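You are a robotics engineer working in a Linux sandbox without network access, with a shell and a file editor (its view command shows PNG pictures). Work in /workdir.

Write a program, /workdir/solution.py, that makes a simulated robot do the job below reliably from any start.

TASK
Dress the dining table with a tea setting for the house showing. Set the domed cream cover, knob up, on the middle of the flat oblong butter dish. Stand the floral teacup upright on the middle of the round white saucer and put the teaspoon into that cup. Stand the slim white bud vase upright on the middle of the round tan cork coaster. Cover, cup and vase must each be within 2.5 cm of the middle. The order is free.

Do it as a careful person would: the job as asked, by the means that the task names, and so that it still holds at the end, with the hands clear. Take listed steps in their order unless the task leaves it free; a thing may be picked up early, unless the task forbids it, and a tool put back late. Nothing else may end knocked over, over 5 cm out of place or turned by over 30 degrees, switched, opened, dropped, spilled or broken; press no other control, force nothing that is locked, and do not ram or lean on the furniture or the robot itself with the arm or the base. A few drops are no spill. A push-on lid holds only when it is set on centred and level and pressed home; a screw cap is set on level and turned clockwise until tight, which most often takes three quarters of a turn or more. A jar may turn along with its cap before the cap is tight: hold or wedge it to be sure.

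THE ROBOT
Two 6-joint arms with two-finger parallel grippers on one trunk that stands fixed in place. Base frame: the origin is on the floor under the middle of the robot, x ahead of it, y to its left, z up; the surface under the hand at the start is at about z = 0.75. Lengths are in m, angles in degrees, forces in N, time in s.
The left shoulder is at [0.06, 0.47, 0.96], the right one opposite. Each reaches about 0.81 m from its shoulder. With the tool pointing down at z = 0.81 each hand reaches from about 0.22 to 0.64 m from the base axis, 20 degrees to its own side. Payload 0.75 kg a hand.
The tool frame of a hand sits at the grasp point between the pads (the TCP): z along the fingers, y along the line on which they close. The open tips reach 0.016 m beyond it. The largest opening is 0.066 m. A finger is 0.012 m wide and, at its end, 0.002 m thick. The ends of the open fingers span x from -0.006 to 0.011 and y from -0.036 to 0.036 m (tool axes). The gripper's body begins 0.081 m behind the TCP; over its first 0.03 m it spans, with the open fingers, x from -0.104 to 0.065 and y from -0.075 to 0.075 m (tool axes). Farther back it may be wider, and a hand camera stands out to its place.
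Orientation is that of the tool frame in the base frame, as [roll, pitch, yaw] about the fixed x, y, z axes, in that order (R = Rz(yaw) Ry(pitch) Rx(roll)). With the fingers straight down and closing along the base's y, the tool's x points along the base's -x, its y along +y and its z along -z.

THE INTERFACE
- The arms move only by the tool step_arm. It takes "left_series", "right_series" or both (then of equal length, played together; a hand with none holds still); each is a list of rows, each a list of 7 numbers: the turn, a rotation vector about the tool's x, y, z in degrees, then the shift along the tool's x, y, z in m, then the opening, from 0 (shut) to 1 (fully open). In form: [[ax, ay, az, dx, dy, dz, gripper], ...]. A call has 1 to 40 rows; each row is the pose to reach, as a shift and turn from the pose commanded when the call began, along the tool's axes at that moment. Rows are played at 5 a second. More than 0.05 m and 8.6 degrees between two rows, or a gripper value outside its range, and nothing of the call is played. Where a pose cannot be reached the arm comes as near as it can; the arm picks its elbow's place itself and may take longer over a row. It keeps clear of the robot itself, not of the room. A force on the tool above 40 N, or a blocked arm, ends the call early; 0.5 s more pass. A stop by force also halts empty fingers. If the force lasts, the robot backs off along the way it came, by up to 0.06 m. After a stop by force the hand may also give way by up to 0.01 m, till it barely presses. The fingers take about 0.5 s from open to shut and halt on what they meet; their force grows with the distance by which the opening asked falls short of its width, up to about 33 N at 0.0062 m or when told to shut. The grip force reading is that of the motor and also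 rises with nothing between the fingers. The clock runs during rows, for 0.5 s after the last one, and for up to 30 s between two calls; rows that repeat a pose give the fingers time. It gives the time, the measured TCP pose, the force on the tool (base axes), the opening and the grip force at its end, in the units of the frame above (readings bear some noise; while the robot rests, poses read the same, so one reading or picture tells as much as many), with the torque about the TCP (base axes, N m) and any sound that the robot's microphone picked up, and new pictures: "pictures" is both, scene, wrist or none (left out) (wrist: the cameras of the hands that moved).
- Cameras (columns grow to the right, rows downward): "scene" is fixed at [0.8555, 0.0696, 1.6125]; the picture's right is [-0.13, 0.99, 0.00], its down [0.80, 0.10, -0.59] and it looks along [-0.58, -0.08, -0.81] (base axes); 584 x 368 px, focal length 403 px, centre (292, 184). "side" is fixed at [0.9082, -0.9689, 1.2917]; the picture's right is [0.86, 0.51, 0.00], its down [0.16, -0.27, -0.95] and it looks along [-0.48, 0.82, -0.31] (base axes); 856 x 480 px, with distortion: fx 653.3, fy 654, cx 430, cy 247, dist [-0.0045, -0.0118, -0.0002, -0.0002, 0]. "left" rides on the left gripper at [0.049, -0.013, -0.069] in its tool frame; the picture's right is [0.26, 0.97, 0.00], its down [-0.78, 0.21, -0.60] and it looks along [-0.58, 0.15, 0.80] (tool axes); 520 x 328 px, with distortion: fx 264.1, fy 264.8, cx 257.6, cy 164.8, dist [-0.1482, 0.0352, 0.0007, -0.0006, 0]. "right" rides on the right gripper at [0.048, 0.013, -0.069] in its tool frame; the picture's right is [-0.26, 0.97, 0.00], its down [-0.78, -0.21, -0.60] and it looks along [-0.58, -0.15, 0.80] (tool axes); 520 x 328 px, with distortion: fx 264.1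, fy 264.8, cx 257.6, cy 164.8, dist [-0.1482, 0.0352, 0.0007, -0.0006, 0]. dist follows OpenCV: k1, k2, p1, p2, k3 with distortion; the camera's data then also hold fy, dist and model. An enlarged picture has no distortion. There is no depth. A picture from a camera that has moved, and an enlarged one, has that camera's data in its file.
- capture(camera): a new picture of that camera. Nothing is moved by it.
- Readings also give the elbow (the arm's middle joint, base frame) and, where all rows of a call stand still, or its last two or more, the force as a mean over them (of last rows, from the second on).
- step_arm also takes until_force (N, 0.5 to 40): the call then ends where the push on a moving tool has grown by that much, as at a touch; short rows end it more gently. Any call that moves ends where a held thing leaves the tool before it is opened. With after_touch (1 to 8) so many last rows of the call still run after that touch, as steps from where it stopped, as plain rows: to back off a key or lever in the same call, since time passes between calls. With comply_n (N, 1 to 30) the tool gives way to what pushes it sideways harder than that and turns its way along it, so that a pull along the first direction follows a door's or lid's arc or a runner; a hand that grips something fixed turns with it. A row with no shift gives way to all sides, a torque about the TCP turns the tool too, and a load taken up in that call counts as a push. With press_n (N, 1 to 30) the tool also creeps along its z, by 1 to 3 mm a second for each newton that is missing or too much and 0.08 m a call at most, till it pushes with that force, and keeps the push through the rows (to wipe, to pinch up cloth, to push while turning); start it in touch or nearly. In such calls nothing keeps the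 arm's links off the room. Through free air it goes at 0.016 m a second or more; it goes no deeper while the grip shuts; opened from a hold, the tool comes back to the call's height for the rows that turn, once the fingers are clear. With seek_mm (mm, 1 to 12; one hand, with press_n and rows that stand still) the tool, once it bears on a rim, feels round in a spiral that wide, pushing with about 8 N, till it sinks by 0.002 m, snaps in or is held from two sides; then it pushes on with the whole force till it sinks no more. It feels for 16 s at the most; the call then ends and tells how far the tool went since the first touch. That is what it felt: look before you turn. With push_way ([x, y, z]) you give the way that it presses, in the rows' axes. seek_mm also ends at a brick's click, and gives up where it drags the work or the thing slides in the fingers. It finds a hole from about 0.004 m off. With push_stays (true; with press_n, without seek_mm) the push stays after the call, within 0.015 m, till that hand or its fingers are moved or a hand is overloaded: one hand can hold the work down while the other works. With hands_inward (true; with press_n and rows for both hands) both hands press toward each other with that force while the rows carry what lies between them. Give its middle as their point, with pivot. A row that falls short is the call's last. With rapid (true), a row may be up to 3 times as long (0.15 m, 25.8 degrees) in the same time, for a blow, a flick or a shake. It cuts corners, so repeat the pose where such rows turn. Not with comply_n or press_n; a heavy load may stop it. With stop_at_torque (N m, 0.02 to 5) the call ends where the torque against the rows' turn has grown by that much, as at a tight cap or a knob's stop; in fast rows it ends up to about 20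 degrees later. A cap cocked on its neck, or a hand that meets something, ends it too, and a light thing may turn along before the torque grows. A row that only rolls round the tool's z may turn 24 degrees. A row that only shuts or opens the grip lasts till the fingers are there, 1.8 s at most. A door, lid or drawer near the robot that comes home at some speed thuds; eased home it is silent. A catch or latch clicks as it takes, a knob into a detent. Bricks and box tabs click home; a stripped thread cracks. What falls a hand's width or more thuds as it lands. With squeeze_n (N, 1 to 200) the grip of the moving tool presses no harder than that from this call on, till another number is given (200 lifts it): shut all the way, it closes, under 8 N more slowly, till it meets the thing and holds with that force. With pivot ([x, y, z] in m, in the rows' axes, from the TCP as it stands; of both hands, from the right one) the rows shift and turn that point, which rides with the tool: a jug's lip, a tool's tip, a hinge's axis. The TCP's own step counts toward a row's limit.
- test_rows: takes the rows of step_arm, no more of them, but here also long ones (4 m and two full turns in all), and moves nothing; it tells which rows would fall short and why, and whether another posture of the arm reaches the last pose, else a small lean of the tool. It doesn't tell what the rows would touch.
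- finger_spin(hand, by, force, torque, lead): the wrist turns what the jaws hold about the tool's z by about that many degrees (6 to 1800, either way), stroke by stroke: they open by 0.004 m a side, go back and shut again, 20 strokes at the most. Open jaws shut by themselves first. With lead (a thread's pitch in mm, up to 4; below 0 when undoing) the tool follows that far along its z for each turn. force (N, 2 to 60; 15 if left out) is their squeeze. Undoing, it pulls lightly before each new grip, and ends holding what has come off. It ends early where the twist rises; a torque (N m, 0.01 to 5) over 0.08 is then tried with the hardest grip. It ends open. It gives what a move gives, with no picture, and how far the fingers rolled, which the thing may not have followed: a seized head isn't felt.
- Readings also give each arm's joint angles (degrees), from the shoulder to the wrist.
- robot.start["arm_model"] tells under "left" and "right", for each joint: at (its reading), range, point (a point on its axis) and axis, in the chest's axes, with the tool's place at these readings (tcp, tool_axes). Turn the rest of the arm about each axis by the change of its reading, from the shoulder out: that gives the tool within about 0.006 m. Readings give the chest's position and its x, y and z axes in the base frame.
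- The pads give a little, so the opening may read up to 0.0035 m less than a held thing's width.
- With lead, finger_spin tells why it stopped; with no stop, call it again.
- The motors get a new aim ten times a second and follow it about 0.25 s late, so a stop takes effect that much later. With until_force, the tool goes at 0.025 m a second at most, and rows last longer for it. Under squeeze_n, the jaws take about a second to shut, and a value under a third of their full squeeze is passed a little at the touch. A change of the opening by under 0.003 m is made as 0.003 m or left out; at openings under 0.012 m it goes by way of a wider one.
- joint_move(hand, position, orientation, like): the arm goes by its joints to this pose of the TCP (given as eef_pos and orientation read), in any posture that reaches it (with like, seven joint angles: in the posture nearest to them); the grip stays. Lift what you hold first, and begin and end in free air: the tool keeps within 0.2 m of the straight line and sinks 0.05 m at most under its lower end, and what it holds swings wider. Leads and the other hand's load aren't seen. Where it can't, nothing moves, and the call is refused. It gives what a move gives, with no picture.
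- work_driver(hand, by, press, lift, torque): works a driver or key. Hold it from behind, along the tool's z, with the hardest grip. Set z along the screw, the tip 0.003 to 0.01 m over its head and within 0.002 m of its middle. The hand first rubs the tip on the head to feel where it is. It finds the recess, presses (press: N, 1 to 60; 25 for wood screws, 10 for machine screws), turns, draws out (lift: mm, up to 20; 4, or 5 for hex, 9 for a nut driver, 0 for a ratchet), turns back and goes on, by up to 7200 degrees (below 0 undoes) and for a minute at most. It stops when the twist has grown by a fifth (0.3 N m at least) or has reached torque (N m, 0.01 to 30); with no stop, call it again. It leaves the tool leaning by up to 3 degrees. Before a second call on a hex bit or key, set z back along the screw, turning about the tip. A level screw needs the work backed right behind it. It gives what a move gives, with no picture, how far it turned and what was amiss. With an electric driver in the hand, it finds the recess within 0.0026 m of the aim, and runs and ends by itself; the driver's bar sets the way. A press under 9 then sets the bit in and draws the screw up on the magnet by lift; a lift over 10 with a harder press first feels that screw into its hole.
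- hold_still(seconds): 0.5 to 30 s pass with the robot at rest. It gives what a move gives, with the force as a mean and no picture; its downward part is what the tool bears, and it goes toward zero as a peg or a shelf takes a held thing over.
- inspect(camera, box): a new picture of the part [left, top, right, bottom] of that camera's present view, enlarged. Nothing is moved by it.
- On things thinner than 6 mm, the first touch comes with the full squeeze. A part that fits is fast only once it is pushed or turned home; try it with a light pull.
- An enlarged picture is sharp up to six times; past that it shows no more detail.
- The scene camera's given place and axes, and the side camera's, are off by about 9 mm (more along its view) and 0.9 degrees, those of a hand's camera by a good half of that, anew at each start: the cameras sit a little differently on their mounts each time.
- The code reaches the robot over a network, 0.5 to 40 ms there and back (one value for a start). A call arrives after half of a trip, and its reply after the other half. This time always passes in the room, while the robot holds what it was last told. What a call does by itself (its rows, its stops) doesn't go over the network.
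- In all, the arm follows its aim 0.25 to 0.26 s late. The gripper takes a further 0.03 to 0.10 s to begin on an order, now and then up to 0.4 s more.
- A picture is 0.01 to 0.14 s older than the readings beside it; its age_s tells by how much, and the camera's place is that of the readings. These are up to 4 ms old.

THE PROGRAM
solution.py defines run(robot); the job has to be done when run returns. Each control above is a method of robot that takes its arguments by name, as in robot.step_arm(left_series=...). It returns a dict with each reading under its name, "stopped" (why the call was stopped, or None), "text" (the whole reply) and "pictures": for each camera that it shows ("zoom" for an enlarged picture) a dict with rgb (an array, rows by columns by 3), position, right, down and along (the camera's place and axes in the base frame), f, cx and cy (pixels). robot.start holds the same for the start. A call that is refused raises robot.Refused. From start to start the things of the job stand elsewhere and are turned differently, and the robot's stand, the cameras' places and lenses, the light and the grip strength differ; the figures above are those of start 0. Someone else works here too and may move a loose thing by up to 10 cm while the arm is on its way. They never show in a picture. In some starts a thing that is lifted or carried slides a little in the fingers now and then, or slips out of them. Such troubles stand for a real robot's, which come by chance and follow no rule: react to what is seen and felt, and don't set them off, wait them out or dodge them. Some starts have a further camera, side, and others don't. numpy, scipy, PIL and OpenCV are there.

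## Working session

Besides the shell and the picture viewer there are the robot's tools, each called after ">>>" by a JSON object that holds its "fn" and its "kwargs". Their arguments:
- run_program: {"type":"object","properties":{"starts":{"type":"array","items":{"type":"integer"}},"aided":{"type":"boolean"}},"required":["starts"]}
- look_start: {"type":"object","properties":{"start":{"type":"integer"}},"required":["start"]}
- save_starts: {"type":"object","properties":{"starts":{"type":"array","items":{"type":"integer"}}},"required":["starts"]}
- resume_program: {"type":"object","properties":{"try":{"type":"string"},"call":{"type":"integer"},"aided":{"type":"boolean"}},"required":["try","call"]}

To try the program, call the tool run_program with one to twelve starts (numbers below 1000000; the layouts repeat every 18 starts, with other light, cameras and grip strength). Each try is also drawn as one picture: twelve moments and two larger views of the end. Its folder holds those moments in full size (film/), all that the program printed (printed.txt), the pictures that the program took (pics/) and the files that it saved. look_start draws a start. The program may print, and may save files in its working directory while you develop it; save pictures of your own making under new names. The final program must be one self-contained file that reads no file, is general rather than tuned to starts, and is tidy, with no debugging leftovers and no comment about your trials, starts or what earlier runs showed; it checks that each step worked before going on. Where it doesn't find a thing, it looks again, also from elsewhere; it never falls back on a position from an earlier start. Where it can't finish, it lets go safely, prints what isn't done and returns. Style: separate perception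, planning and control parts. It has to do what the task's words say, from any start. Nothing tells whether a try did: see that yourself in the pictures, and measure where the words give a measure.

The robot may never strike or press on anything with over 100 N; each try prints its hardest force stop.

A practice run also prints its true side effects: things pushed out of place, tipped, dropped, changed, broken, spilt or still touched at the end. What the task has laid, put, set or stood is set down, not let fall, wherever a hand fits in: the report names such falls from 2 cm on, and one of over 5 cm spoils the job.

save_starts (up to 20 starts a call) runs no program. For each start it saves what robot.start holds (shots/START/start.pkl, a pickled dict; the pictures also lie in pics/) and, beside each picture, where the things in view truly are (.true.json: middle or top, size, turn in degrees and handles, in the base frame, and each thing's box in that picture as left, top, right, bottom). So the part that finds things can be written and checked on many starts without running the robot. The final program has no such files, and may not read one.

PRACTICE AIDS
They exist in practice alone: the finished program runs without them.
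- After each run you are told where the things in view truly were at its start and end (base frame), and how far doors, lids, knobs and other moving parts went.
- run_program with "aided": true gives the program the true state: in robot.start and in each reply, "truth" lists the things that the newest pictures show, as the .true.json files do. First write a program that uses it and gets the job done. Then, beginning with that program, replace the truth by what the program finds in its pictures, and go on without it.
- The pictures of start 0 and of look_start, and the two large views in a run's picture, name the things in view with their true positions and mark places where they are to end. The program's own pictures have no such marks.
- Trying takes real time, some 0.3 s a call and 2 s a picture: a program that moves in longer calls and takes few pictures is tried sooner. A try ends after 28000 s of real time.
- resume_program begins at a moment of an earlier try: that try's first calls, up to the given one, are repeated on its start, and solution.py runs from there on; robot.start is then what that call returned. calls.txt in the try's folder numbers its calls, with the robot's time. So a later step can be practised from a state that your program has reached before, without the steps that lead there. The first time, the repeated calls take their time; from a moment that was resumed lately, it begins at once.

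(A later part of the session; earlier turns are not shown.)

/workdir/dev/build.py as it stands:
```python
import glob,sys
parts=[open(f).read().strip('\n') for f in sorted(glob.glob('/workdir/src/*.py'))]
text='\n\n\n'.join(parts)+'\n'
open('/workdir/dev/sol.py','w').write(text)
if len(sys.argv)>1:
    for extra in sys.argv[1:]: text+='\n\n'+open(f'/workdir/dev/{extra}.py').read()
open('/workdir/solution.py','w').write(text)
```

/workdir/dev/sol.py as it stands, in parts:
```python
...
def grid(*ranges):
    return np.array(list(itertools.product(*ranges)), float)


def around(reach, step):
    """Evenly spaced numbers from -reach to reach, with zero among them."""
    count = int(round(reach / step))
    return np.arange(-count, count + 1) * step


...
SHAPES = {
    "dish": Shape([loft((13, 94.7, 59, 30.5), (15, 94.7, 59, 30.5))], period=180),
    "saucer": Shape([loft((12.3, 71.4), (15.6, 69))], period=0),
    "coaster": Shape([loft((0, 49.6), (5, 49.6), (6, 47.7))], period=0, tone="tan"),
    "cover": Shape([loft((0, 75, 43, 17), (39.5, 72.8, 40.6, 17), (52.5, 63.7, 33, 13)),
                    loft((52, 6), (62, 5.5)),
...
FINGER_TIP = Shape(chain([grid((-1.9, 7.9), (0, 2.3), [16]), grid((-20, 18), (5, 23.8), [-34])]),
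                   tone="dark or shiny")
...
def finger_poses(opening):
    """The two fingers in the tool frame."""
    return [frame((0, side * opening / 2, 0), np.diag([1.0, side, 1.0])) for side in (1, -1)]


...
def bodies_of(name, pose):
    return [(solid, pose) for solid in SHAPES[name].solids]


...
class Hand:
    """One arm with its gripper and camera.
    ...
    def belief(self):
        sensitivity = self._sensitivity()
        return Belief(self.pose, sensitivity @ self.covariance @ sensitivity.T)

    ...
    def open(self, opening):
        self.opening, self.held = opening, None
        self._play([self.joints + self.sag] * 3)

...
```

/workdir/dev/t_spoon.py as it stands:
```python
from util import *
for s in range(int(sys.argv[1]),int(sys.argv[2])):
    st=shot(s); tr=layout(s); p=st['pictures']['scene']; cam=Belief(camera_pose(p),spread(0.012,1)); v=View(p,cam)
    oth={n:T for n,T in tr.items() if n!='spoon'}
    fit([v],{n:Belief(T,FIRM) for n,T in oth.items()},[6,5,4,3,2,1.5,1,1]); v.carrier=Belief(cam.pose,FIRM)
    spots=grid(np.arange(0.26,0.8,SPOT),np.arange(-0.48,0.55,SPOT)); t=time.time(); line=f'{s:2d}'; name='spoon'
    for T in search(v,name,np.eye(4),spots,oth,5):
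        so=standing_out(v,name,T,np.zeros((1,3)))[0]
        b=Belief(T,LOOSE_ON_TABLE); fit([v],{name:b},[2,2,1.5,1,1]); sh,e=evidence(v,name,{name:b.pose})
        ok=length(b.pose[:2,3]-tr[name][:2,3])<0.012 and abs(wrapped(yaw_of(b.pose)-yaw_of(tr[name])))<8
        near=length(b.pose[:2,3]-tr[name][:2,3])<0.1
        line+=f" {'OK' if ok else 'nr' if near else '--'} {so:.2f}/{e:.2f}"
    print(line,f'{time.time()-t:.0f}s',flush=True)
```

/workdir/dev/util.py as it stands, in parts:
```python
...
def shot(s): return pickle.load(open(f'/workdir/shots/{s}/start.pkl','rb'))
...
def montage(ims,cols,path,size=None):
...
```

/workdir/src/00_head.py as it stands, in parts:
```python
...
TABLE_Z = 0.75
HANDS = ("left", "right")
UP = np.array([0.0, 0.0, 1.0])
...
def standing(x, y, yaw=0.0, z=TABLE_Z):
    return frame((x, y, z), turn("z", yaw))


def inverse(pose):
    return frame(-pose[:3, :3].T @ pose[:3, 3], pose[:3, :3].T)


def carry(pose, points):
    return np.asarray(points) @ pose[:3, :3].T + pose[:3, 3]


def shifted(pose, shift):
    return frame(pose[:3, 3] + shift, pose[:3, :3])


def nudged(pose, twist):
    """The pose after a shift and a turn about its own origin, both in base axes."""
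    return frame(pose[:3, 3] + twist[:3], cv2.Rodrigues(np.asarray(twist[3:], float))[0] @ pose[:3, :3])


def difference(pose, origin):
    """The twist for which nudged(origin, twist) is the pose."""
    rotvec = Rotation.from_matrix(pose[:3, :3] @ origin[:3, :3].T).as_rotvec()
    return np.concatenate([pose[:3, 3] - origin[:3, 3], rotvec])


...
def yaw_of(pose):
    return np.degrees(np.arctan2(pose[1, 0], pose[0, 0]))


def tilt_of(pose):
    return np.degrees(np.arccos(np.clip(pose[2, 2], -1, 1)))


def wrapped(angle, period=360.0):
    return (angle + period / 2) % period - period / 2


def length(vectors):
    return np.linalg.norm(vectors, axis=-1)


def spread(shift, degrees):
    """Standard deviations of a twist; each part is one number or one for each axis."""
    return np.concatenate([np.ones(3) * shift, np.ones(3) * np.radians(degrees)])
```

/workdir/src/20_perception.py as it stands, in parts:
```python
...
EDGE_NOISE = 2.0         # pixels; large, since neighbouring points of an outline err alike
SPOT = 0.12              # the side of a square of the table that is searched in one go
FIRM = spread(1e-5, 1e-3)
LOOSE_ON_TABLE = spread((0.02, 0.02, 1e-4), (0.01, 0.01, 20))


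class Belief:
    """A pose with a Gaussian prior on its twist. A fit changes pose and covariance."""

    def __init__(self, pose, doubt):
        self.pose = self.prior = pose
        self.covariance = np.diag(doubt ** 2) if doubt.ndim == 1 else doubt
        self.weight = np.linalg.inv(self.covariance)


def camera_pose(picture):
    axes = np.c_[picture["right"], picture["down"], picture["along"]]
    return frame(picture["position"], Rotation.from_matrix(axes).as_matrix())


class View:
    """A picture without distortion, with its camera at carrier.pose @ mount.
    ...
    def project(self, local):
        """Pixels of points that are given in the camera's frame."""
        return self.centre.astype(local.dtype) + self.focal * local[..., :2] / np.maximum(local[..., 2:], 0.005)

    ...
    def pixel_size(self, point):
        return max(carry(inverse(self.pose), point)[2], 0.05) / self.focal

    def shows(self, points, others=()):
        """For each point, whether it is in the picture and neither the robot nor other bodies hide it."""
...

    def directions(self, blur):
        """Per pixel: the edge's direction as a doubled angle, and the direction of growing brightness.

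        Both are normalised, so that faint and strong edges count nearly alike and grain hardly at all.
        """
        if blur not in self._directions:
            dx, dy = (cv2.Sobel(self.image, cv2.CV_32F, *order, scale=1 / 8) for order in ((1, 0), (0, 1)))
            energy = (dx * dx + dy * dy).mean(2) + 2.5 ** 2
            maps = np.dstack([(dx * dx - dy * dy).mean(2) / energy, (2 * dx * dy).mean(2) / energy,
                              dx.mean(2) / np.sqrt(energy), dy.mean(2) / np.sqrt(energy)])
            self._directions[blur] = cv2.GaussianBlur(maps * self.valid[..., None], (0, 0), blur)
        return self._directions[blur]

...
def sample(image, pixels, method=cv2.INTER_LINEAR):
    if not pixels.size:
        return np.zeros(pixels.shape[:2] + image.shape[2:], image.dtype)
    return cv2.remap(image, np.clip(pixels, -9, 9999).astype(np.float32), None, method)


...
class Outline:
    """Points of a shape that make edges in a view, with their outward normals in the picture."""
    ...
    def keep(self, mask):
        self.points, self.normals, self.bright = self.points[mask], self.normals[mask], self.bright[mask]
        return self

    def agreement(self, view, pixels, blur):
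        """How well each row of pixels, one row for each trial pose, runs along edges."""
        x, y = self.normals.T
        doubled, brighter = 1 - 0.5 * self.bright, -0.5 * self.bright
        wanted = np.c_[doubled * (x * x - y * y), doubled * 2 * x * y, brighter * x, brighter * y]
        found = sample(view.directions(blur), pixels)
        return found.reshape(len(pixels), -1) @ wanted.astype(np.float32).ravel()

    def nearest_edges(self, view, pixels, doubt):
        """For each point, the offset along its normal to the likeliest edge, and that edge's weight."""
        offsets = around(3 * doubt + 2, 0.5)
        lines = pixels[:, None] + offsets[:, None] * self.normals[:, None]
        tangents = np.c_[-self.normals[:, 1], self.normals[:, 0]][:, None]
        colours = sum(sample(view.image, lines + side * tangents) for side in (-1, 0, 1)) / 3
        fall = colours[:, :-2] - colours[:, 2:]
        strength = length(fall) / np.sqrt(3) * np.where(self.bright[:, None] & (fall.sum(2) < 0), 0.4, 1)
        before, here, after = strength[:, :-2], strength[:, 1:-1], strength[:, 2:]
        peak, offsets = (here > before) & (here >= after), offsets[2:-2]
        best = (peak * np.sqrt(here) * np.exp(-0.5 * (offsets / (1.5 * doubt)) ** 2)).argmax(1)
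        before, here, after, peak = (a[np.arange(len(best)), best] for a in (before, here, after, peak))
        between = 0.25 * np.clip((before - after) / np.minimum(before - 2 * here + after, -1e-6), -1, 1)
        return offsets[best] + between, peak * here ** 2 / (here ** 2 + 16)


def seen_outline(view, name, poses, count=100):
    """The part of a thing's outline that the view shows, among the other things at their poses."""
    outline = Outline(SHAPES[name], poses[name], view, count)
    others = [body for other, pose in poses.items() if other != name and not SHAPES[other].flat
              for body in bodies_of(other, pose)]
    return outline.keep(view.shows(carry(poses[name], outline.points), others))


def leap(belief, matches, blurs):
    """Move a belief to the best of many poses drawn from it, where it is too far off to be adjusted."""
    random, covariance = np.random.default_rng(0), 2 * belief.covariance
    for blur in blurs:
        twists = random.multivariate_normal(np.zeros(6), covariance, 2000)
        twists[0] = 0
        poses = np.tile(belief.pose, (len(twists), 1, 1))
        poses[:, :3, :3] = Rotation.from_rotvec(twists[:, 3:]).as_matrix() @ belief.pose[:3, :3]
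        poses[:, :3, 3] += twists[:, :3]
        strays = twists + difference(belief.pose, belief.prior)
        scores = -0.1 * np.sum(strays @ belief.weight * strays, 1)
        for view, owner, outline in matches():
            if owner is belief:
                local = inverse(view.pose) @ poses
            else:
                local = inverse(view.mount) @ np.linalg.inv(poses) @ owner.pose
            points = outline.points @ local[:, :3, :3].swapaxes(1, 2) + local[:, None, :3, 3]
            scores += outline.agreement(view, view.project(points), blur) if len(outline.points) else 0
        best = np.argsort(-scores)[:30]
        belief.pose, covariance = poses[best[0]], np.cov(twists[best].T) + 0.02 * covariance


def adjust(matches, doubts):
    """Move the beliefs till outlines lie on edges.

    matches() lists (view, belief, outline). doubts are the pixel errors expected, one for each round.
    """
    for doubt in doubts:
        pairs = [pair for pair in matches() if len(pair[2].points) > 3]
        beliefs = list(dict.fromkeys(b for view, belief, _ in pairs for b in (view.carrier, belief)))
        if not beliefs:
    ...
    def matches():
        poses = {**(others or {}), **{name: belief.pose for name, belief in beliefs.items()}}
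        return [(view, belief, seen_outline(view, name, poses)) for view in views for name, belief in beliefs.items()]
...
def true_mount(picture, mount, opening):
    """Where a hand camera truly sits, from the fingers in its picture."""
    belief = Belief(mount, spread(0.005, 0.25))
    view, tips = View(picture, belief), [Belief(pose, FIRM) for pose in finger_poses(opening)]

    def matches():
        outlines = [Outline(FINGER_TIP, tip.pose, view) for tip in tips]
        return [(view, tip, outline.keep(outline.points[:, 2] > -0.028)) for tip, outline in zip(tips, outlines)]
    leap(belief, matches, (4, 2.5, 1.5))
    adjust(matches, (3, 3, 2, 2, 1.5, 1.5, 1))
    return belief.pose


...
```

View /tmp/a.png

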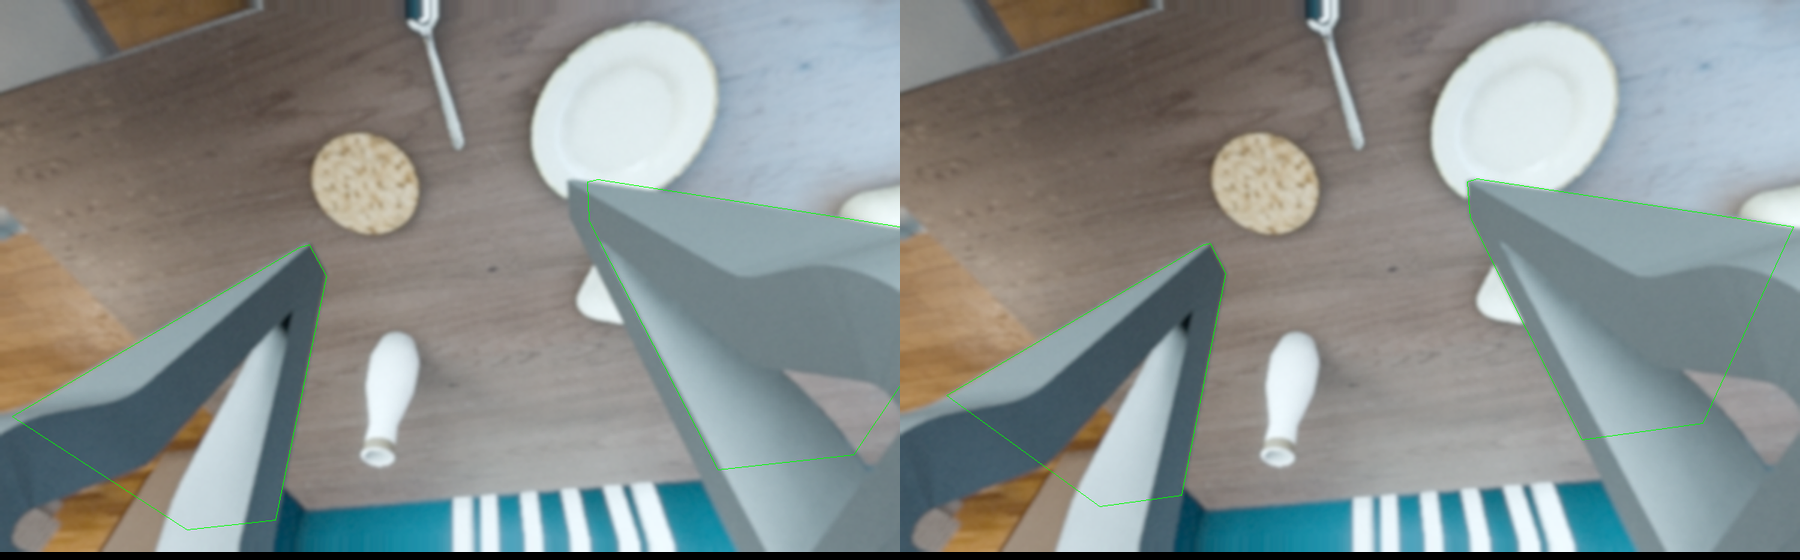

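>>> {"fn": "run_program", "kwargs": {"starts": [1,5,6,11,13,14], "aided": true}}

```text
start 1: the program ran to its end; ended at 23 s after 15 calls; force stops 0; side effects: none; picture: runs/005_start1/film.png
truly, at the start (base frame, m): butter dish lid middle [0.578, 0.299, 0.787], turned 90.0 degrees; butter dish top [0.604, 0.076, 0.756], turned -116.0 degrees; floral teacup middle [0.357, 0.248, 0.783], turned 0.0 degrees; saucer top [0.418, 0.019, 0.755], turned 87.0 degrees; teaspoon middle [0.339, -0.118, 0.757], turned -178.0 degrees; bud vase middle [0.64, -0.25, 0.825], turned -116.0 degrees; coaster top [0.424, -0.21, 0.756], turned -107.0 degrees; gold-rimmed saucer middle [0.418, 0.019, 0.759], turned 87.0 degrees; coaster middle [0.424, -0.21, 0.753], turned -107.0 degrees; butter dish middle [0.604, 0.076, 0.758], turned -116.0 degrees
truly, at the end (base frame, m): butter dish lid middle [0.578, 0.299, 0.787], turned 90.0 degrees; butter dish top [0.604, 0.076, 0.756], turned -116.0 degrees; floral teacup middle [0.357, 0.248, 0.783], turned 0.0 degrees; saucer top [0.418, 0.019, 0.755], turned 87.0 degrees; teaspoon middle [0.339, -0.118, 0.757], turned -178.0 degrees; bud vase middle [0.64, -0.25, 0.825], turned -116.0 degrees; coaster top [0.424, -0.21, 0.756], turned -107.0 degrees; coaster middle [0.424, -0.21, 0.753], turned -107.0 degrees
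left [0.6 1.3 1.4 3.5 1.1]
right [1.5 1.9 1.2 2.5 3.8]

start 5: the program ran to its end; ended at 23 s after 15 calls; force stops 0; side effects: none; picture: runs/005_start5/film.png
truly, at the start (base frame, m): butter dish lid middle [0.537, 0.227, 0.787], turned 90.0 degrees; butter dish top [0.568, -0.087, 0.756], turned 98.0 degrees; floral teacup middle [0.378, 0.209, 0.783], turned 0.0 degrees; saucer top [0.327, 0.008, 0.755], turned 141.0 degrees; teaspoon middle [0.37, -0.152, 0.757], turned 0.0 degrees; bud vase middle [0.519, -0.273, 0.825], turned 120.0 degrees; coaster top [0.311, -0.293, 0.756], turned -179.0 degrees; gold-rimmed saucer middle [0.327, 0.008, 0.759], turned 141.0 degrees; coaster middle [0.311, -0.293, 0.753], turned -179.0 degrees; butter dish middle [0.568, -0.087, 0.758], turned 98.0 degrees
truly, at the end (base frame, m): butter dish lid middle [0.537, 0.227, 0.787], turned 90.0 degrees; butter dish top [0.568, -0.087, 0.756], turned 98.0 degrees; floral teacup middle [0.378, 0.209, 0.783], turned 0.0 degrees; saucer top [0.327, 0.008, 0.755], turned 141.0 degrees; teaspoon middle [0.37, -0.152, 0.757], turned 0.0 degrees; bud vase middle [0.519, -0.273, 0.825], turned 120.0 degrees; coaster top [0.311, -0.293, 0.756], turned -179.0 degrees; coaster middle [0.311, -0.293, 0.753], turned -179.0 degrees
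left [1.4 1.6 0.5 3.5 2.3]
right [2.4 1.7 0.6 2.5 2.7]

start 6: the program ran to its end; ended at 22 s after 15 calls; force stops 0; side effects: none; picture: runs/005_start6/film.png
truly, at the start (base frame, m): butter dish lid middle [0.619, 0.186, 0.787], turned 90.0 degrees; butter dish top [0.59, -0.097, 0.756], turned 90.0 degrees; floral teacup middle [0.45, 0.132, 0.783], turned 0.0 degrees; saucer top [0.432, -0.145, 0.755], turned -170.0 degrees; teaspoon middle [0.291, -0.179, 0.757], turned 96.0 degrees; bud vase middle [0.594, -0.241, 0.825], turned -5.0 degrees; coaster top [0.47, -0.366, 0.756], turned -157.0 degrees; gold-rimmed saucer middle [0.432, -0.145, 0.759], turned -170.0 degrees; coaster middle [0.47, -0.366, 0.753], turned -157.0 degrees; butter dish middle [0.59, -0.097, 0.758], turned 90.0 degrees
truly, at the end (base frame, m): butter dish lid middle [0.619, 0.186, 0.787], turned 90.0 degrees; butter dish top [0.59, -0.097, 0.756], turned 90.0 degrees; floral teacup middle [0.45, 0.132, 0.783], turned 0.0 degrees; saucer top [0.432, -0.145, 0.755], turned -170.0 degrees; teaspoon middle [0.291, -0.179, 0.757], turned 96.0 degrees; bud vase middle [0.594, -0.241, 0.825], turned -5.0 degrees; coaster top [0.47, -0.366, 0.756], turned -157.0 degrees; coaster middle [0.47, -0.366, 0.753], turned -157.0 degrees
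left [1.1 0.4 1.  2.7 0.8]
right [0.9 1.1 0.8 2.2 1.8]

start 11: the program ran to its end; ended at 23 s after 15 calls; force stops 0; side effects: none; picture: runs/005_start11/film.png
truly, at the start (base frame, m): butter dish lid middle [0.562, 0.286, 0.787], turned 90.0 degrees; butter dish top [0.59, -0.02, 0.756], turned 90.0 degrees; floral teacup middle [0.332, 0.23, 0.783], turned 0.0 degrees; saucer top [0.338, 0.027, 0.755], turned 65.0 degrees; teaspoon middle [0.42, -0.1, 0.757], turned 0.0 degrees; bud vase middle [0.508, -0.289, 0.825], turned 77.0 degrees; coaster top [0.379, -0.3, 0.756], turned -12.0 degrees; gold-rimmed saucer middle [0.338, 0.027, 0.759], turned 65.0 degrees; coaster middle [0.379, -0.3, 0.753], turned -12.0 degrees; butter dish middle [0.59, -0.02, 0.758], turned 90.0 degrees
truly, at the end (base frame, m): butter dish lid middle [0.562, 0.286, 0.787], turned 90.0 degrees; butter dish top [0.59, -0.02, 0.756], turned 90.0 degrees; floral teacup middle [0.332, 0.23, 0.783], turned 0.0 degrees; saucer top [0.338, 0.027, 0.755], turned 65.0 degrees; teaspoon middle [0.42, -0.1, 0.757], turned 0.0 degrees; bud vase middle [0.508, -0.289, 0.825], turned 77.0 degrees; coaster top [0.379, -0.3, 0.756], turned -12.0 degrees; coaster middle [0.379, -0.3, 0.753], turned -12.0 degrees
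left [0.5 1.4 0.7 2.7 1.2]
right [2.3 1.3 0.6 2.4 1.8]

start 13: the program ran to its end; ended at 23 s after 15 calls; force stops 0; side effects: none; picture: runs/005_start13/film.png
truly, at the start (base frame, m): butter dish lid middle [0.642, 0.286, 0.787], turned 90.0 degrees; butter dish top [0.59, -0.041, 0.756], turned 90.0 degrees; floral teacup middle [0.349, 0.145, 0.783], turned 0.0 degrees; saucer top [0.434, 0.002, 0.755], turned 85.0 degrees; teaspoon middle [0.326, -0.213, 0.757], turned 71.0 degrees; bud vase middle [0.549, -0.316, 0.825], turned -99.0 degrees; coaster top [0.439, -0.277, 0.756], turned 177.0 degrees; coaster middle [0.439, -0.277, 0.753], turned 177.0 degrees; gold-rimmed saucer middle [0.434, 0.002, 0.759], turned 85.0 degrees; butter dish middle [0.59, -0.041, 0.758], turned 90.0 degrees
truly, at the end (base frame, m): butter dish lid middle [0.642, 0.286, 0.787], turned 90.0 degrees; butter dish top [0.59, -0.041, 0.756], turned 90.0 degrees; floral teacup middle [0.349, 0.145, 0.783], turned 0.0 degrees; saucer top [0.434, 0.002, 0.755], turned 85.0 degrees; teaspoon middle [0.326, -0.213, 0.757], turned 71.0 degrees; bud vase middle [0.549, -0.316, 0.825], turned -99.0 degrees; coaster top [0.439, -0.277, 0.756], turned 177.0 degrees; coaster middle [0.439, -0.277, 0.753], turned 177.0 degrees
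left [0.9 0.6 0.7 2.2 1. ]
right [1.5 1.7 0.6 2.1 1.2]

start 14: the program ran to its end; ended at 23 s after 15 calls; force stops 0; side effects: none; picture: runs/005_start14/film.png
truly, at the start (base frame, m): butter dish lid middle [0.586, 0.293, 0.787], turned 90.0 degrees; butter dish top [0.562, 0.066, 0.756], turned -170.0 degrees; floral teacup middle [0.316, 0.194, 0.783], turned 0.0 degrees; saucer top [0.351, 0.06, 0.755], turned 0.0 degrees; teaspoon middle [0.331, -0.05, 0.757], turned 0.0 degrees; bud vase middle [0.544, -0.121, 0.825], turned -72.0 degrees; coaster top [0.389, -0.206, 0.756], turned 128.0 degrees; gold-rimmed saucer middle [0.351, 0.06, 0.759], turned 0.0 degrees; coaster middle [0.389, -0.206, 0.753], turned 128.0 degrees; butter dish middle [0.562, 0.066, 0.758], turned -170.0 degrees
truly, at the end (base frame, m): butter dish lid middle [0.586, 0.293, 0.787], turned 90.0 degrees; butter dish top [0.562, 0.066, 0.756], turned -170.0 degrees; floral teacup middle [0.316, 0.194, 0.783], turned 0.0 degrees; saucer top [0.351, 0.06, 0.755], turned 0.0 degrees; teaspoon middle [0.331, -0.05, 0.757], turned 0.0 degrees; bud vase middle [0.544, -0.121, 0.825], turned -72.0 degrees; coaster top [0.389, -0.206, 0.756], turned 128.0 degrees; coaster middle [0.389, -0.206, 0.753], turned 128.0 degrees
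left [1.5 1.4 0.1 2.6 1.2]
right [1.6 0.5 1.  3.8 1.8]
```

```bash
cd /workdir && export OMP_NUM_THREADS=1 && python3 - <<'E'
p='src/20_perception.py'; t=open(p).read()
a=t.index('def leap('); b=t.index('def adjust(')
t=t[:a]+'''def leap(belief, matches, blurs):
    """Move a belief to the best of many poses drawn from it, where it is too far off to be adjusted."""
    random, pairs = np.random.default_rng(0), [pair for pair in matches() if len(pair[2].points)]
    best, start, reach = np.zeros((1, 6)), belief.pose, 1.4
    for blur in blurs:
        twists = best[random.integers(len(best), size=3000)]
        twists[50:] += reach * random.multivariate_normal(np.zeros(6), belief.covariance, len(twists) - 50)
        poses = np.tile(start, (len(twists), 1, 1))
        poses[:, :3, :3] = Rotation.from_rotvec(twists[:, 3:]).as_matrix() @ start[:3, :3]
        poses[:, :3, 3] += twists[:, :3]
        scores = -0.2 * np.sum(twists @ belief.weight * twists, 1)
        for view, owner, outline in pairs:
            if owner is belief:
                local = inverse(view.pose) @ poses
            else:
                local = inverse(view.mount) @ np.linalg.inv(poses) @ owner.pose
            points = outline.points @ local[:, :3, :3].swapaxes(1, 2) + local[:, None, :3, 3]
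            scores += outline.agreement(view, view.project(points), blur)
        best, reach = twists[np.argsort(-scores)[:60]], 0.3 * reach
    belief.pose = nudged(start, best[0])


'''+t[b:]
t=t.replace("leap(belief, matches, (4, 2.5, 1.5))","leap(belief, matches, (2.5, 1.5, 1, 1))")
open(p,'w').write(t)
E
python3 dev/build.py x_collect; cd dev; python3 - <<'E'
from util import *
class R: pass
p,X=pickle.load(open('finger.pkl','rb'))
np.set_printoptions(suppress=True,precision=1,linewidth=200)
print(np.array([[length(difference(Hand(r,h).mount,X[(s,h)])[:3])*1e3 for h in HANDS] for s in range(19) for r in [type('R',(),{'start':shot(s)})]]).T)
ims=[]
for s in (1,5,6,13):
    d=pickle.load(open(f'../runs/005_start{s}/park.pkl','rb'))
    ims+=[d[c]['rgb'] for c in ('scene','left','right','zoom')]
montage(ims,4,'/tmp/a.png',(490,310))
z=d['zoomr']; print({k:v for k,v in z.items() if k!='rgb'},z['rgb'].shape); print({k:v for k,v in d['right'].items() if k!='rgb'})
E
```

```text
[[0.6 0.2 0.3 0.3 0.3 0.1 0.4 0.2 0.3 0.2 0.1 0.3 0.4 0.4 0.2 0.2 0.4 0.3 0.3]
 [0.4 0.3 0.3 0.3 0.2 0.3 0.3 0.1 0.3 0.2 0.1 0.3 0.2 0.4 0.2 0.3 0.6 0.3 0.7]]
{'position': array([ 0.3, -0.5,  1.1]), 'right': array([-0.7,  0.7,  0. ]), 'down': array([0.5, 0.5, 0.7]), 'along': array([ 0.5,  0.5, -0.7]), 'f': 571.9, 'cx': 253.6, 'cy': 337.6, 'age_s': 0.017} (327, 520, 3)
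{'position': array([ 0.3, -0.5,  1.1]), 'right': array([-0.7,  0.7,  0. ]), 'down': array([0.5, 0.5, 0.7]), 'along': array([ 0.5,  0.5, -0.7]), 'f': 264.1, 'cx': 257.6, 'cy': 164.8, 'fy': 264.8, 'dist': array([-0.1,  0. ,  0. , -0. ,  0. ]), 'model': 'radial', 'age_s': 0.037}
```

View /tmp/a.png

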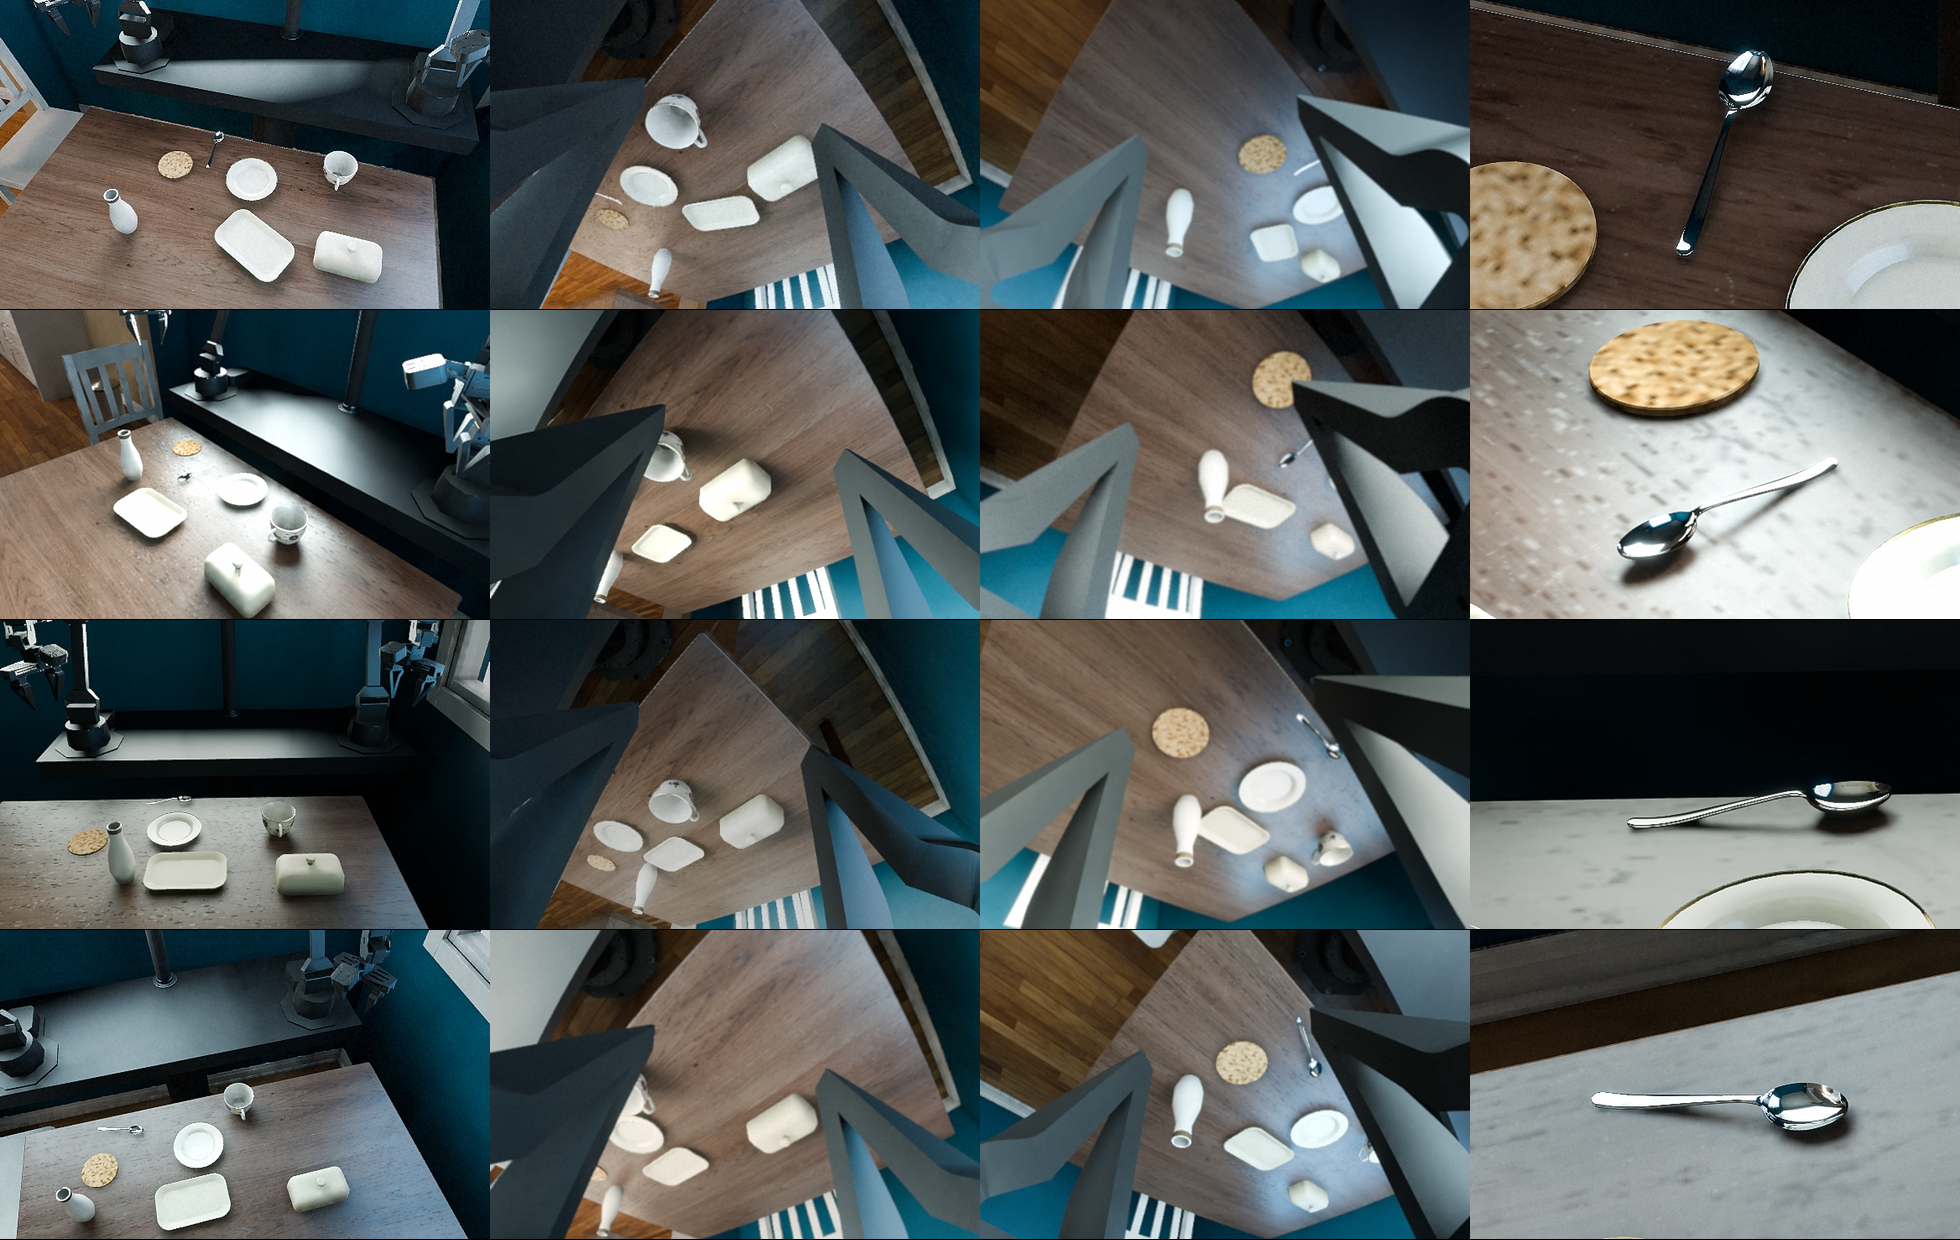

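```bash
cd /workdir && export OMP_NUM_THREADS=1 && python3 - <<'E'
p='src/20_perception.py'; t=open(p).read()
a=t.index('def leap(')
t=t[:a]+'''def leap(belief, matches, blurs):
    """Move a belief to the best of many poses drawn from it, where it is too far off to be adjusted."""
    random, pairs = np.random.default_rng(0), [pair for pair in matches() if len(pair[2].points)]
    best, start, reach = np.zeros((1, 6)), belief.pose, 1.4
    for blur in blurs:
        twists = best[random.integers(len(best), size=2500)]
        twists[50:] += reach * random.standard_normal((len(twists) - 50, 6)) @ np.linalg.cholesky(belief.doubt).T
        poses = np.tile(start, (len(twists), 1, 1))
        poses[:, :3, :3] = Rotation.from_rotvec(twists[:, 3:]).as_matrix() @ start[:3, :3]
        poses[:, :3, 3] += twists[:, :3]
        scores = -0.2 * np.sum(twists @ belief.weight * twists, 1)
        for view, owner, outline in pairs:
            if owner is belief:
                local = inverse(view.pose) @ poses
            else:
                local = inverse(view.mount) @ np.linalg.inv(poses) @ owner.pose
            local = local.astype(np.float32)
            points = outline.points.astype(np.float32) @ local[:, :3, :3].swapaxes(1, 2) + local[:, None, :3, 3]
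            scores += outline.agreement(view, view.project(points), blur)
        best, reach = twists[np.argsort(-scores)[:60]], 0.3 * reach
    belief.pose = nudged(start, best[0])


def adjust(free, matches, slacks):
    """Move the free beliefs till outlines lie on edges.

    matches() lists (view, belief, outline). slacks are the pixel errors expected, one for each round.
    """
    size = 6 * len(free)
    slots = {belief: np.arange(6) + 6 * index for index, belief in enumerate(free)}
    unused = np.arange(6) + size
    for slack in slacks:
        normal, pull = np.zeros((size + 6, size + 6)), np.zeros(size + 6)
        for belief, slot in slots.items():
            normal[np.ix_(slot, slot)] += belief.weight
            pull[slot] -= belief.weight @ difference(belief.pose, belief.prior)
        for view, belief, outline in matches():
            if len(outline.points) < 4:
                continue
            points = carry(belief.pose, outline.points)
            local = carry(inverse(view.pose), points)
            offsets, weights = outline.nearest_edges(view, view.project(local), slack)
            weights = weights / (1 + (offsets / slack) ** 2) ** 1.5 / EDGE_NOISE ** 2
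            slope = np.c_[outline.normals, -np.sum(outline.normals * local[:, :2], 1) / local[:, 2]]
            slope = (slope * view.focal / local[:, 2:]) @ view.pose[:3, :3].T
            jacobian = np.c_[slope, np.cross(points - belief.pose[:3, 3], slope),
                             -slope, -np.cross(points - view.carrier.pose[:3, 3], slope)]
            slot = np.r_[slots.get(belief, unused), slots.get(view.carrier, unused)]
            normal[np.ix_(slot, slot)] += jacobian.T @ (jacobian * weights[:, None])
            pull[slot] += jacobian.T @ (weights * offsets)
        covariance = np.linalg.inv(normal[:size, :size])
        step = covariance @ pull[:size]
        for belief, slot in slots.items():
            belief.pose = nudged(belief.pose, step[slot])
            belief.covariance = covariance[np.ix_(slot, slot)]


def matcher(views, beliefs, others):
    """The matches of the things that have beliefs; the other things only hide them."""
    def matches():
        poses = {**others, **{name: belief.pose for name, belief in beliefs.items()}}
        return [(view, belief, seen_outline(view, name, poses)) for view in views for name, belief in beliefs.items()]
    return matches


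def true_mount(picture, mount, opening):
    """Where a hand camera truly sits, from the fingers in its picture."""
    belief = Belief(mount, spread(0.005, 0.25))
    view, tips = View(picture, belief), [Belief(pose) for pose in finger_poses(opening)]

    def matches():
        outlines = [Outline(FINGER_TIP, tip.pose, view) for tip in tips]
        return [(view, tip, outline.keep(outline.points[:, 2] > -0.028)) for tip, outline in zip(tips, outlines)]
    leap(belief, matches, (2.5, 1.5, 1, 1))
    adjust([belief], matches, (3, 3, 2, 2, 1.5, 1.5, 1))
    return belief.pose


def evidence(view, name, poses):
    """The share of a thing's outline that the view shows, and the share of that which lies on edges."""
    outline = seen_outline(view, name, poses)
    if len(outline.points) < 8:
        return 0.0, 0.0
    pixels = view.pixels(carry(poses[name], outline.points))
    slack = np.clip(0.0008 / view.pixel_size(poses[name][:3, 3]), 0.7, 3.0)
    lines = pixels[:, None] + np.linspace(-slack, slack, 5)[:, None] * outline.normals[:, None]
    x, y = outline.normals.T[:, :, None]
    found = sample(view.directions(0.5), lines)
    along = (found[..., 0] * (x * x - y * y) + found[..., 1] * 2 * x * y).max(1)
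    offsets, weights = outline.nearest_edges(view, pixels, 2.0 * slack)
    on_edge = np.clip(along / 0.6, 0, 1) * np.where(weights > 0, np.exp(-0.5 * (offsets / (2 * slack)) ** 2), 0)
    return len(outline.points) / outline.total, float(on_edge.mean())


def support(views, name, poses):
    """The same over several views: the sum of the shares shown, and the mean share on edges."""
    shown, on_edges = np.transpose([evidence(view, name, poses) for view in views])
    return shown.sum(), shown @ on_edges / max(shown.sum(), 1e-6)


def tone_fits(view, name, poses):
    """Whether the colour within the outline suits the thing: only the coaster is tan."""
    shape = SHAPES[name]
    points = carry(poses[name], 0.8 * shape.skin + 0.2 * shape.skin.mean(0))
    points = points[view.shows(points, upright_bodies(poses, name))]
    if shape.tone == "dark or shiny" or len(points) < 20:
        return True
    red, _, blue = np.median(sample(view.image, view.pixels(points)[None])[0], 0)
    return ((red - blue) / (red + 10) > 0.155) == (shape.tone == "tan")


def spoon_score(view, contrast, pose, moves):
    """For each move of the spoon, how much its bowl and its stem stand out, against what lies around them."""
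    def mean(xs, ys, z):
        local = carry(inverse(view.pose) @ pose, grid(xs, ys, [z]) / 1000).astype(np.float32)
        return sample(contrast, view.project(local + moves)).mean(1)
    bowl = mean((32, 42, 52, 62), (-7, 0, 7), 8) - mean((35, 47, 60), (-25, 25), 4)
    stem = (mean((-66, -56, -46, -36), [0], 2) + mean((-25, -12, 0, 12), [0], 8)) / 2
    stem -= mean((-60, -35, -10, 10), (-15, 15), 2)
    beyond = mean((-105, -95, -85, 85, 95, 105), (-3, 3), 2)
    return bowl + stem - 0.5 * abs(bowl - stem) - beyond


def search(view, name, rest, spots, others, keep=4):
    """The best poses for a thing that lies as rest says, at any yaw near any of the spots."""
    shape = SHAPES[name]
    period = shape.period if tilt_of(rest) < 1 else 360
    yaws = np.arange(0, period, 30 if name == "cup" else 8) if period else [0]
    screens, to_camera, trials = upright_bodies(others), inverse(view.pose), []
    unclaimed = view.without(others if name == "spoon" else {})
    for x, y in spots:
        size = view.pixel_size((x, y, TABLE_Z))
        blur = 1.5 if size > 0.0012 else 3.0
        step = max(0.003, 1.5 * blur * size)
        shifts = grid(around(SPOT / 2, step), around(SPOT / 2, step), [0])
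        shifts = shifts[view.shows(shifts + (x, y, TABLE_Z + shape.height / 2), screens) | shape.flat]
        if not view.shows(shifts + (x, y, TABLE_Z + shape.height / 2)).any():
            continue
        moves = (shifts @ to_camera[:3, :3].T).astype(np.float32)[:, None]
        contrast = view.contrast(size) * unclaimed if name == "spoon" else None
        for yaw in yaws:
            pose = standing(x, y, yaw) @ rest
            outline = Outline(shape, pose, view, 50)
            if len(outline.points):
                local = carry(to_camera @ pose, outline.points).astype(np.float32)
                scores = outline.agreement(view, view.project(local + moves), blur) / outline.total
                if name == "spoon":
                    scores = scores + spoon_score(view, contrast, pose, moves)
                trials.append((scores.max(), shifted(pose, shifts[scores.argmax()])))
    best = []
    for _, pose in sorted(trials, key=lambda trial: -trial[0]):
        if len(best) < keep and all(length(pose[:3, 3] - other[:3, 3]) > 0.025 or
                                    abs(wrapped(yaw_of(pose) - yaw_of(other), period or 1)) > 25 for other in best):
            best.append(pose)
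    return best
'''
t=t.replace('''    others = [body for other, pose in poses.items() if other != name and not SHAPES[other].flat
              for body in bodies_of(other, pose)]
    return outline.keep(view.shows(carry(poses[name], outline.points), others))''','''    return outline.keep(view.shows(carry(poses[name], outline.points), upright_bodies(poses, name)))''')
t=t.replace('''def seen_outline(''','''def upright_bodies(poses, but=None):
    """The bodies of the things that are tall enough to hide others."""
    return [body for name, pose in poses.items() if name != but and not SHAPES[name].flat
            for body in bodies_of(name, pose)]


def seen_outline(''')
a=t.index('class Belief'); b=t.index('def camera_pose')
t=t[:a]+'''class Belief:
    """A pose whose twist from the prior is Gaussian. A fit changes pose and covariance.

    doubt is the prior's covariance, or its six standard deviations.
    """

    def __init__(self, pose, doubt=np.ones(6)):
        self.pose = self.prior = pose
        self.covariance = self.doubt = np.diag(doubt ** 2) if doubt.ndim == 1 else doubt
        self.weight = np.linalg.inv(self.doubt)


'''+t[b:]
t=t.replace('''FIRM = spread(1e-5, 1e-3)
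LOOSE_ON_TABLE = spread((0.02, 0.02, 1e-4), (0.01, 0.01, 20))
''','')
t=t.replace('''    def directions(self, blur):''','''    def without(self, poses):
        """A mask of the picture without these things, their shadows and the screens."""
        mask = self.valid.copy()
        bodies = [(solid, pose, 0.012) for name in poses for solid, pose in bodies_of(name, poses[name])]
        for solid, pose, margin in bodies + [(solid, self.carrier.pose @ pose, 0) for solid, pose, _ in self.screens]:
            corners = carry(pose, solid.corners)
            if carry(inverse(self.pose), corners)[:, 2].max() > 0.01:
                points = np.vstack([corners, corners - margin * UP])
                hull = cv2.convexHull(np.clip(self.pixels(points), -9999, 9999).astype(np.int32))
                cv2.fillConvexPoly(mask, hull, 0)
                cv2.polylines(mask, [hull], True, 0, int(margin / self.pixel_size(pose[:3, 3])) + 3)
        return mask

    def directions(self, blur):''')
t=t.replace("def nearest_edges(self, view, pixels, doubt):","def nearest_edges(self, view, pixels, slack):").replace("around(3 * doubt + 2, 0.5)","around(3 * slack + 2, 0.5)").replace("(1.5 * doubt)","(1.5 * slack)")
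open(p,'w').write(t)
E
cat >> dev/util.py <<'E'
FIRM=spread(1e-5,1e-3); LOOSE_ON_TABLE=spread((0.02,0.02,1e-4),(0.01,0.01,20))
def fit(views,beliefs,slacks,others={},cams=()): adjust(list(beliefs.values())+list(cams),matcher(views,beliefs,others),slacks)
E
sed -i 's/\[6,5,4,3,2,1.5,1,1\])/[6,5,4,3,2,1.5,1,1],cams=[cam])/; s/so=standing_out.*/so=spoon_score(v,v.contrast(0.0024)*v.without(oth),T,np.zeros((1,1,3),np.float32))[0]/' dev/t_spoon.py
python3 dev/build.py; cd dev; (python3 t_spoon.py 0 10 > /tmp/o1 &  python3 t_spoon.py 10 20 > /tmp/o2; wait); cat /tmp/o1 /tmp/o2
```

```text
 0 OK 1.30/0.64 nr 0.77/0.52 -- 0.58/0.61 -- 0.52/0.57 -- 0.44/0.64 5s
 1 OK 1.12/0.74 -- 0.75/0.79 nr 0.83/0.74 -- 0.83/0.53 -- 0.65/0.63 6s
 2 OK 1.11/0.70 -- 0.80/0.56 -- 0.57/0.55 -- 0.53/0.57 nr 0.63/0.54 5s
 3 OK 1.46/0.75 -- 1.11/0.61 -- 0.98/0.61 -- 0.96/0.57 -- 0.91/0.53 7s
 4 OK 0.96/0.80 nr 0.92/0.53 nr 0.70/0.50 -- 0.45/0.52 -- 0.37/0.57 7s
 5 -- 0.30/0.58 -- 0.35/0.55 -- 0.49/0.46 -- 0.22/0.63 -- 0.33/0.59 6s
 6 OK 0.70/0.68 nr 0.55/0.68 nr 0.17/0.63 -- 0.24/0.64 nr 0.28/0.53 6s
 7 OK 1.22/0.75 nr 0.74/0.36 -- 0.15/0.61 -- 0.45/0.45 -- 0.14/0.69 5s
 8 OK 1.34/0.79 -- 0.84/0.48 nr 0.88/0.49 -- 0.75/0.63 -- 0.71/0.47 5s
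 9 OK 0.93/0.77 -- 0.48/0.60 nr 0.71/0.50 -- 0.45/0.53 -- 0.60/0.64 6s
10 OK 1.18/0.73 nr 0.67/0.54 -- 0.30/0.59 nr 0.46/0.60 nr 0.80/0.35 6s
11 OK 1.05/0.86 -- 0.71/0.60 -- 0.72/0.62 -- 0.62/0.60 -- 0.85/0.56 5s
12 OK 1.27/0.81 nr 0.96/0.49 nr 0.39/0.47 -- 0.45/0.35 -- 0.00/0.53 4s
13 -- 1.16/0.51 -- 1.14/0.50 OK 1.08/0.79 -- 0.70/0.46 -- 0.59/0.59 5s
14 -- 0.92/0.42 -- 0.49/0.43 -- 0.48/0.48 -- 0.57/0.43 -- 0.73/0.37 5s
15 OK 1.35/0.83 nr 0.94/0.49 nr 0.62/0.53 -- 0.30/0.48 -- 0.38/0.43 6s
16 OK 1.37/0.78 nr 0.83/0.63 nr 0.89/0.51 -- 0.74/0.39 -- 0.49/0.58 5s
17 OK 0.83/0.77 -- 0.52/0.52 nr 0.76/0.51 -- 0.48/0.50 nr 0.45/0.58 4s
18 OK 1.36/0.80 nr 0.89/0.50 nr 0.36/0.49 -- 0.36/0.51 nr 0.49/0.53 5s
19 OK 1.11/0.90 -- 0.53/0.55 nr 0.68/0.55 -- 0.39/0.59 -- 0.32/0.55 6s
```

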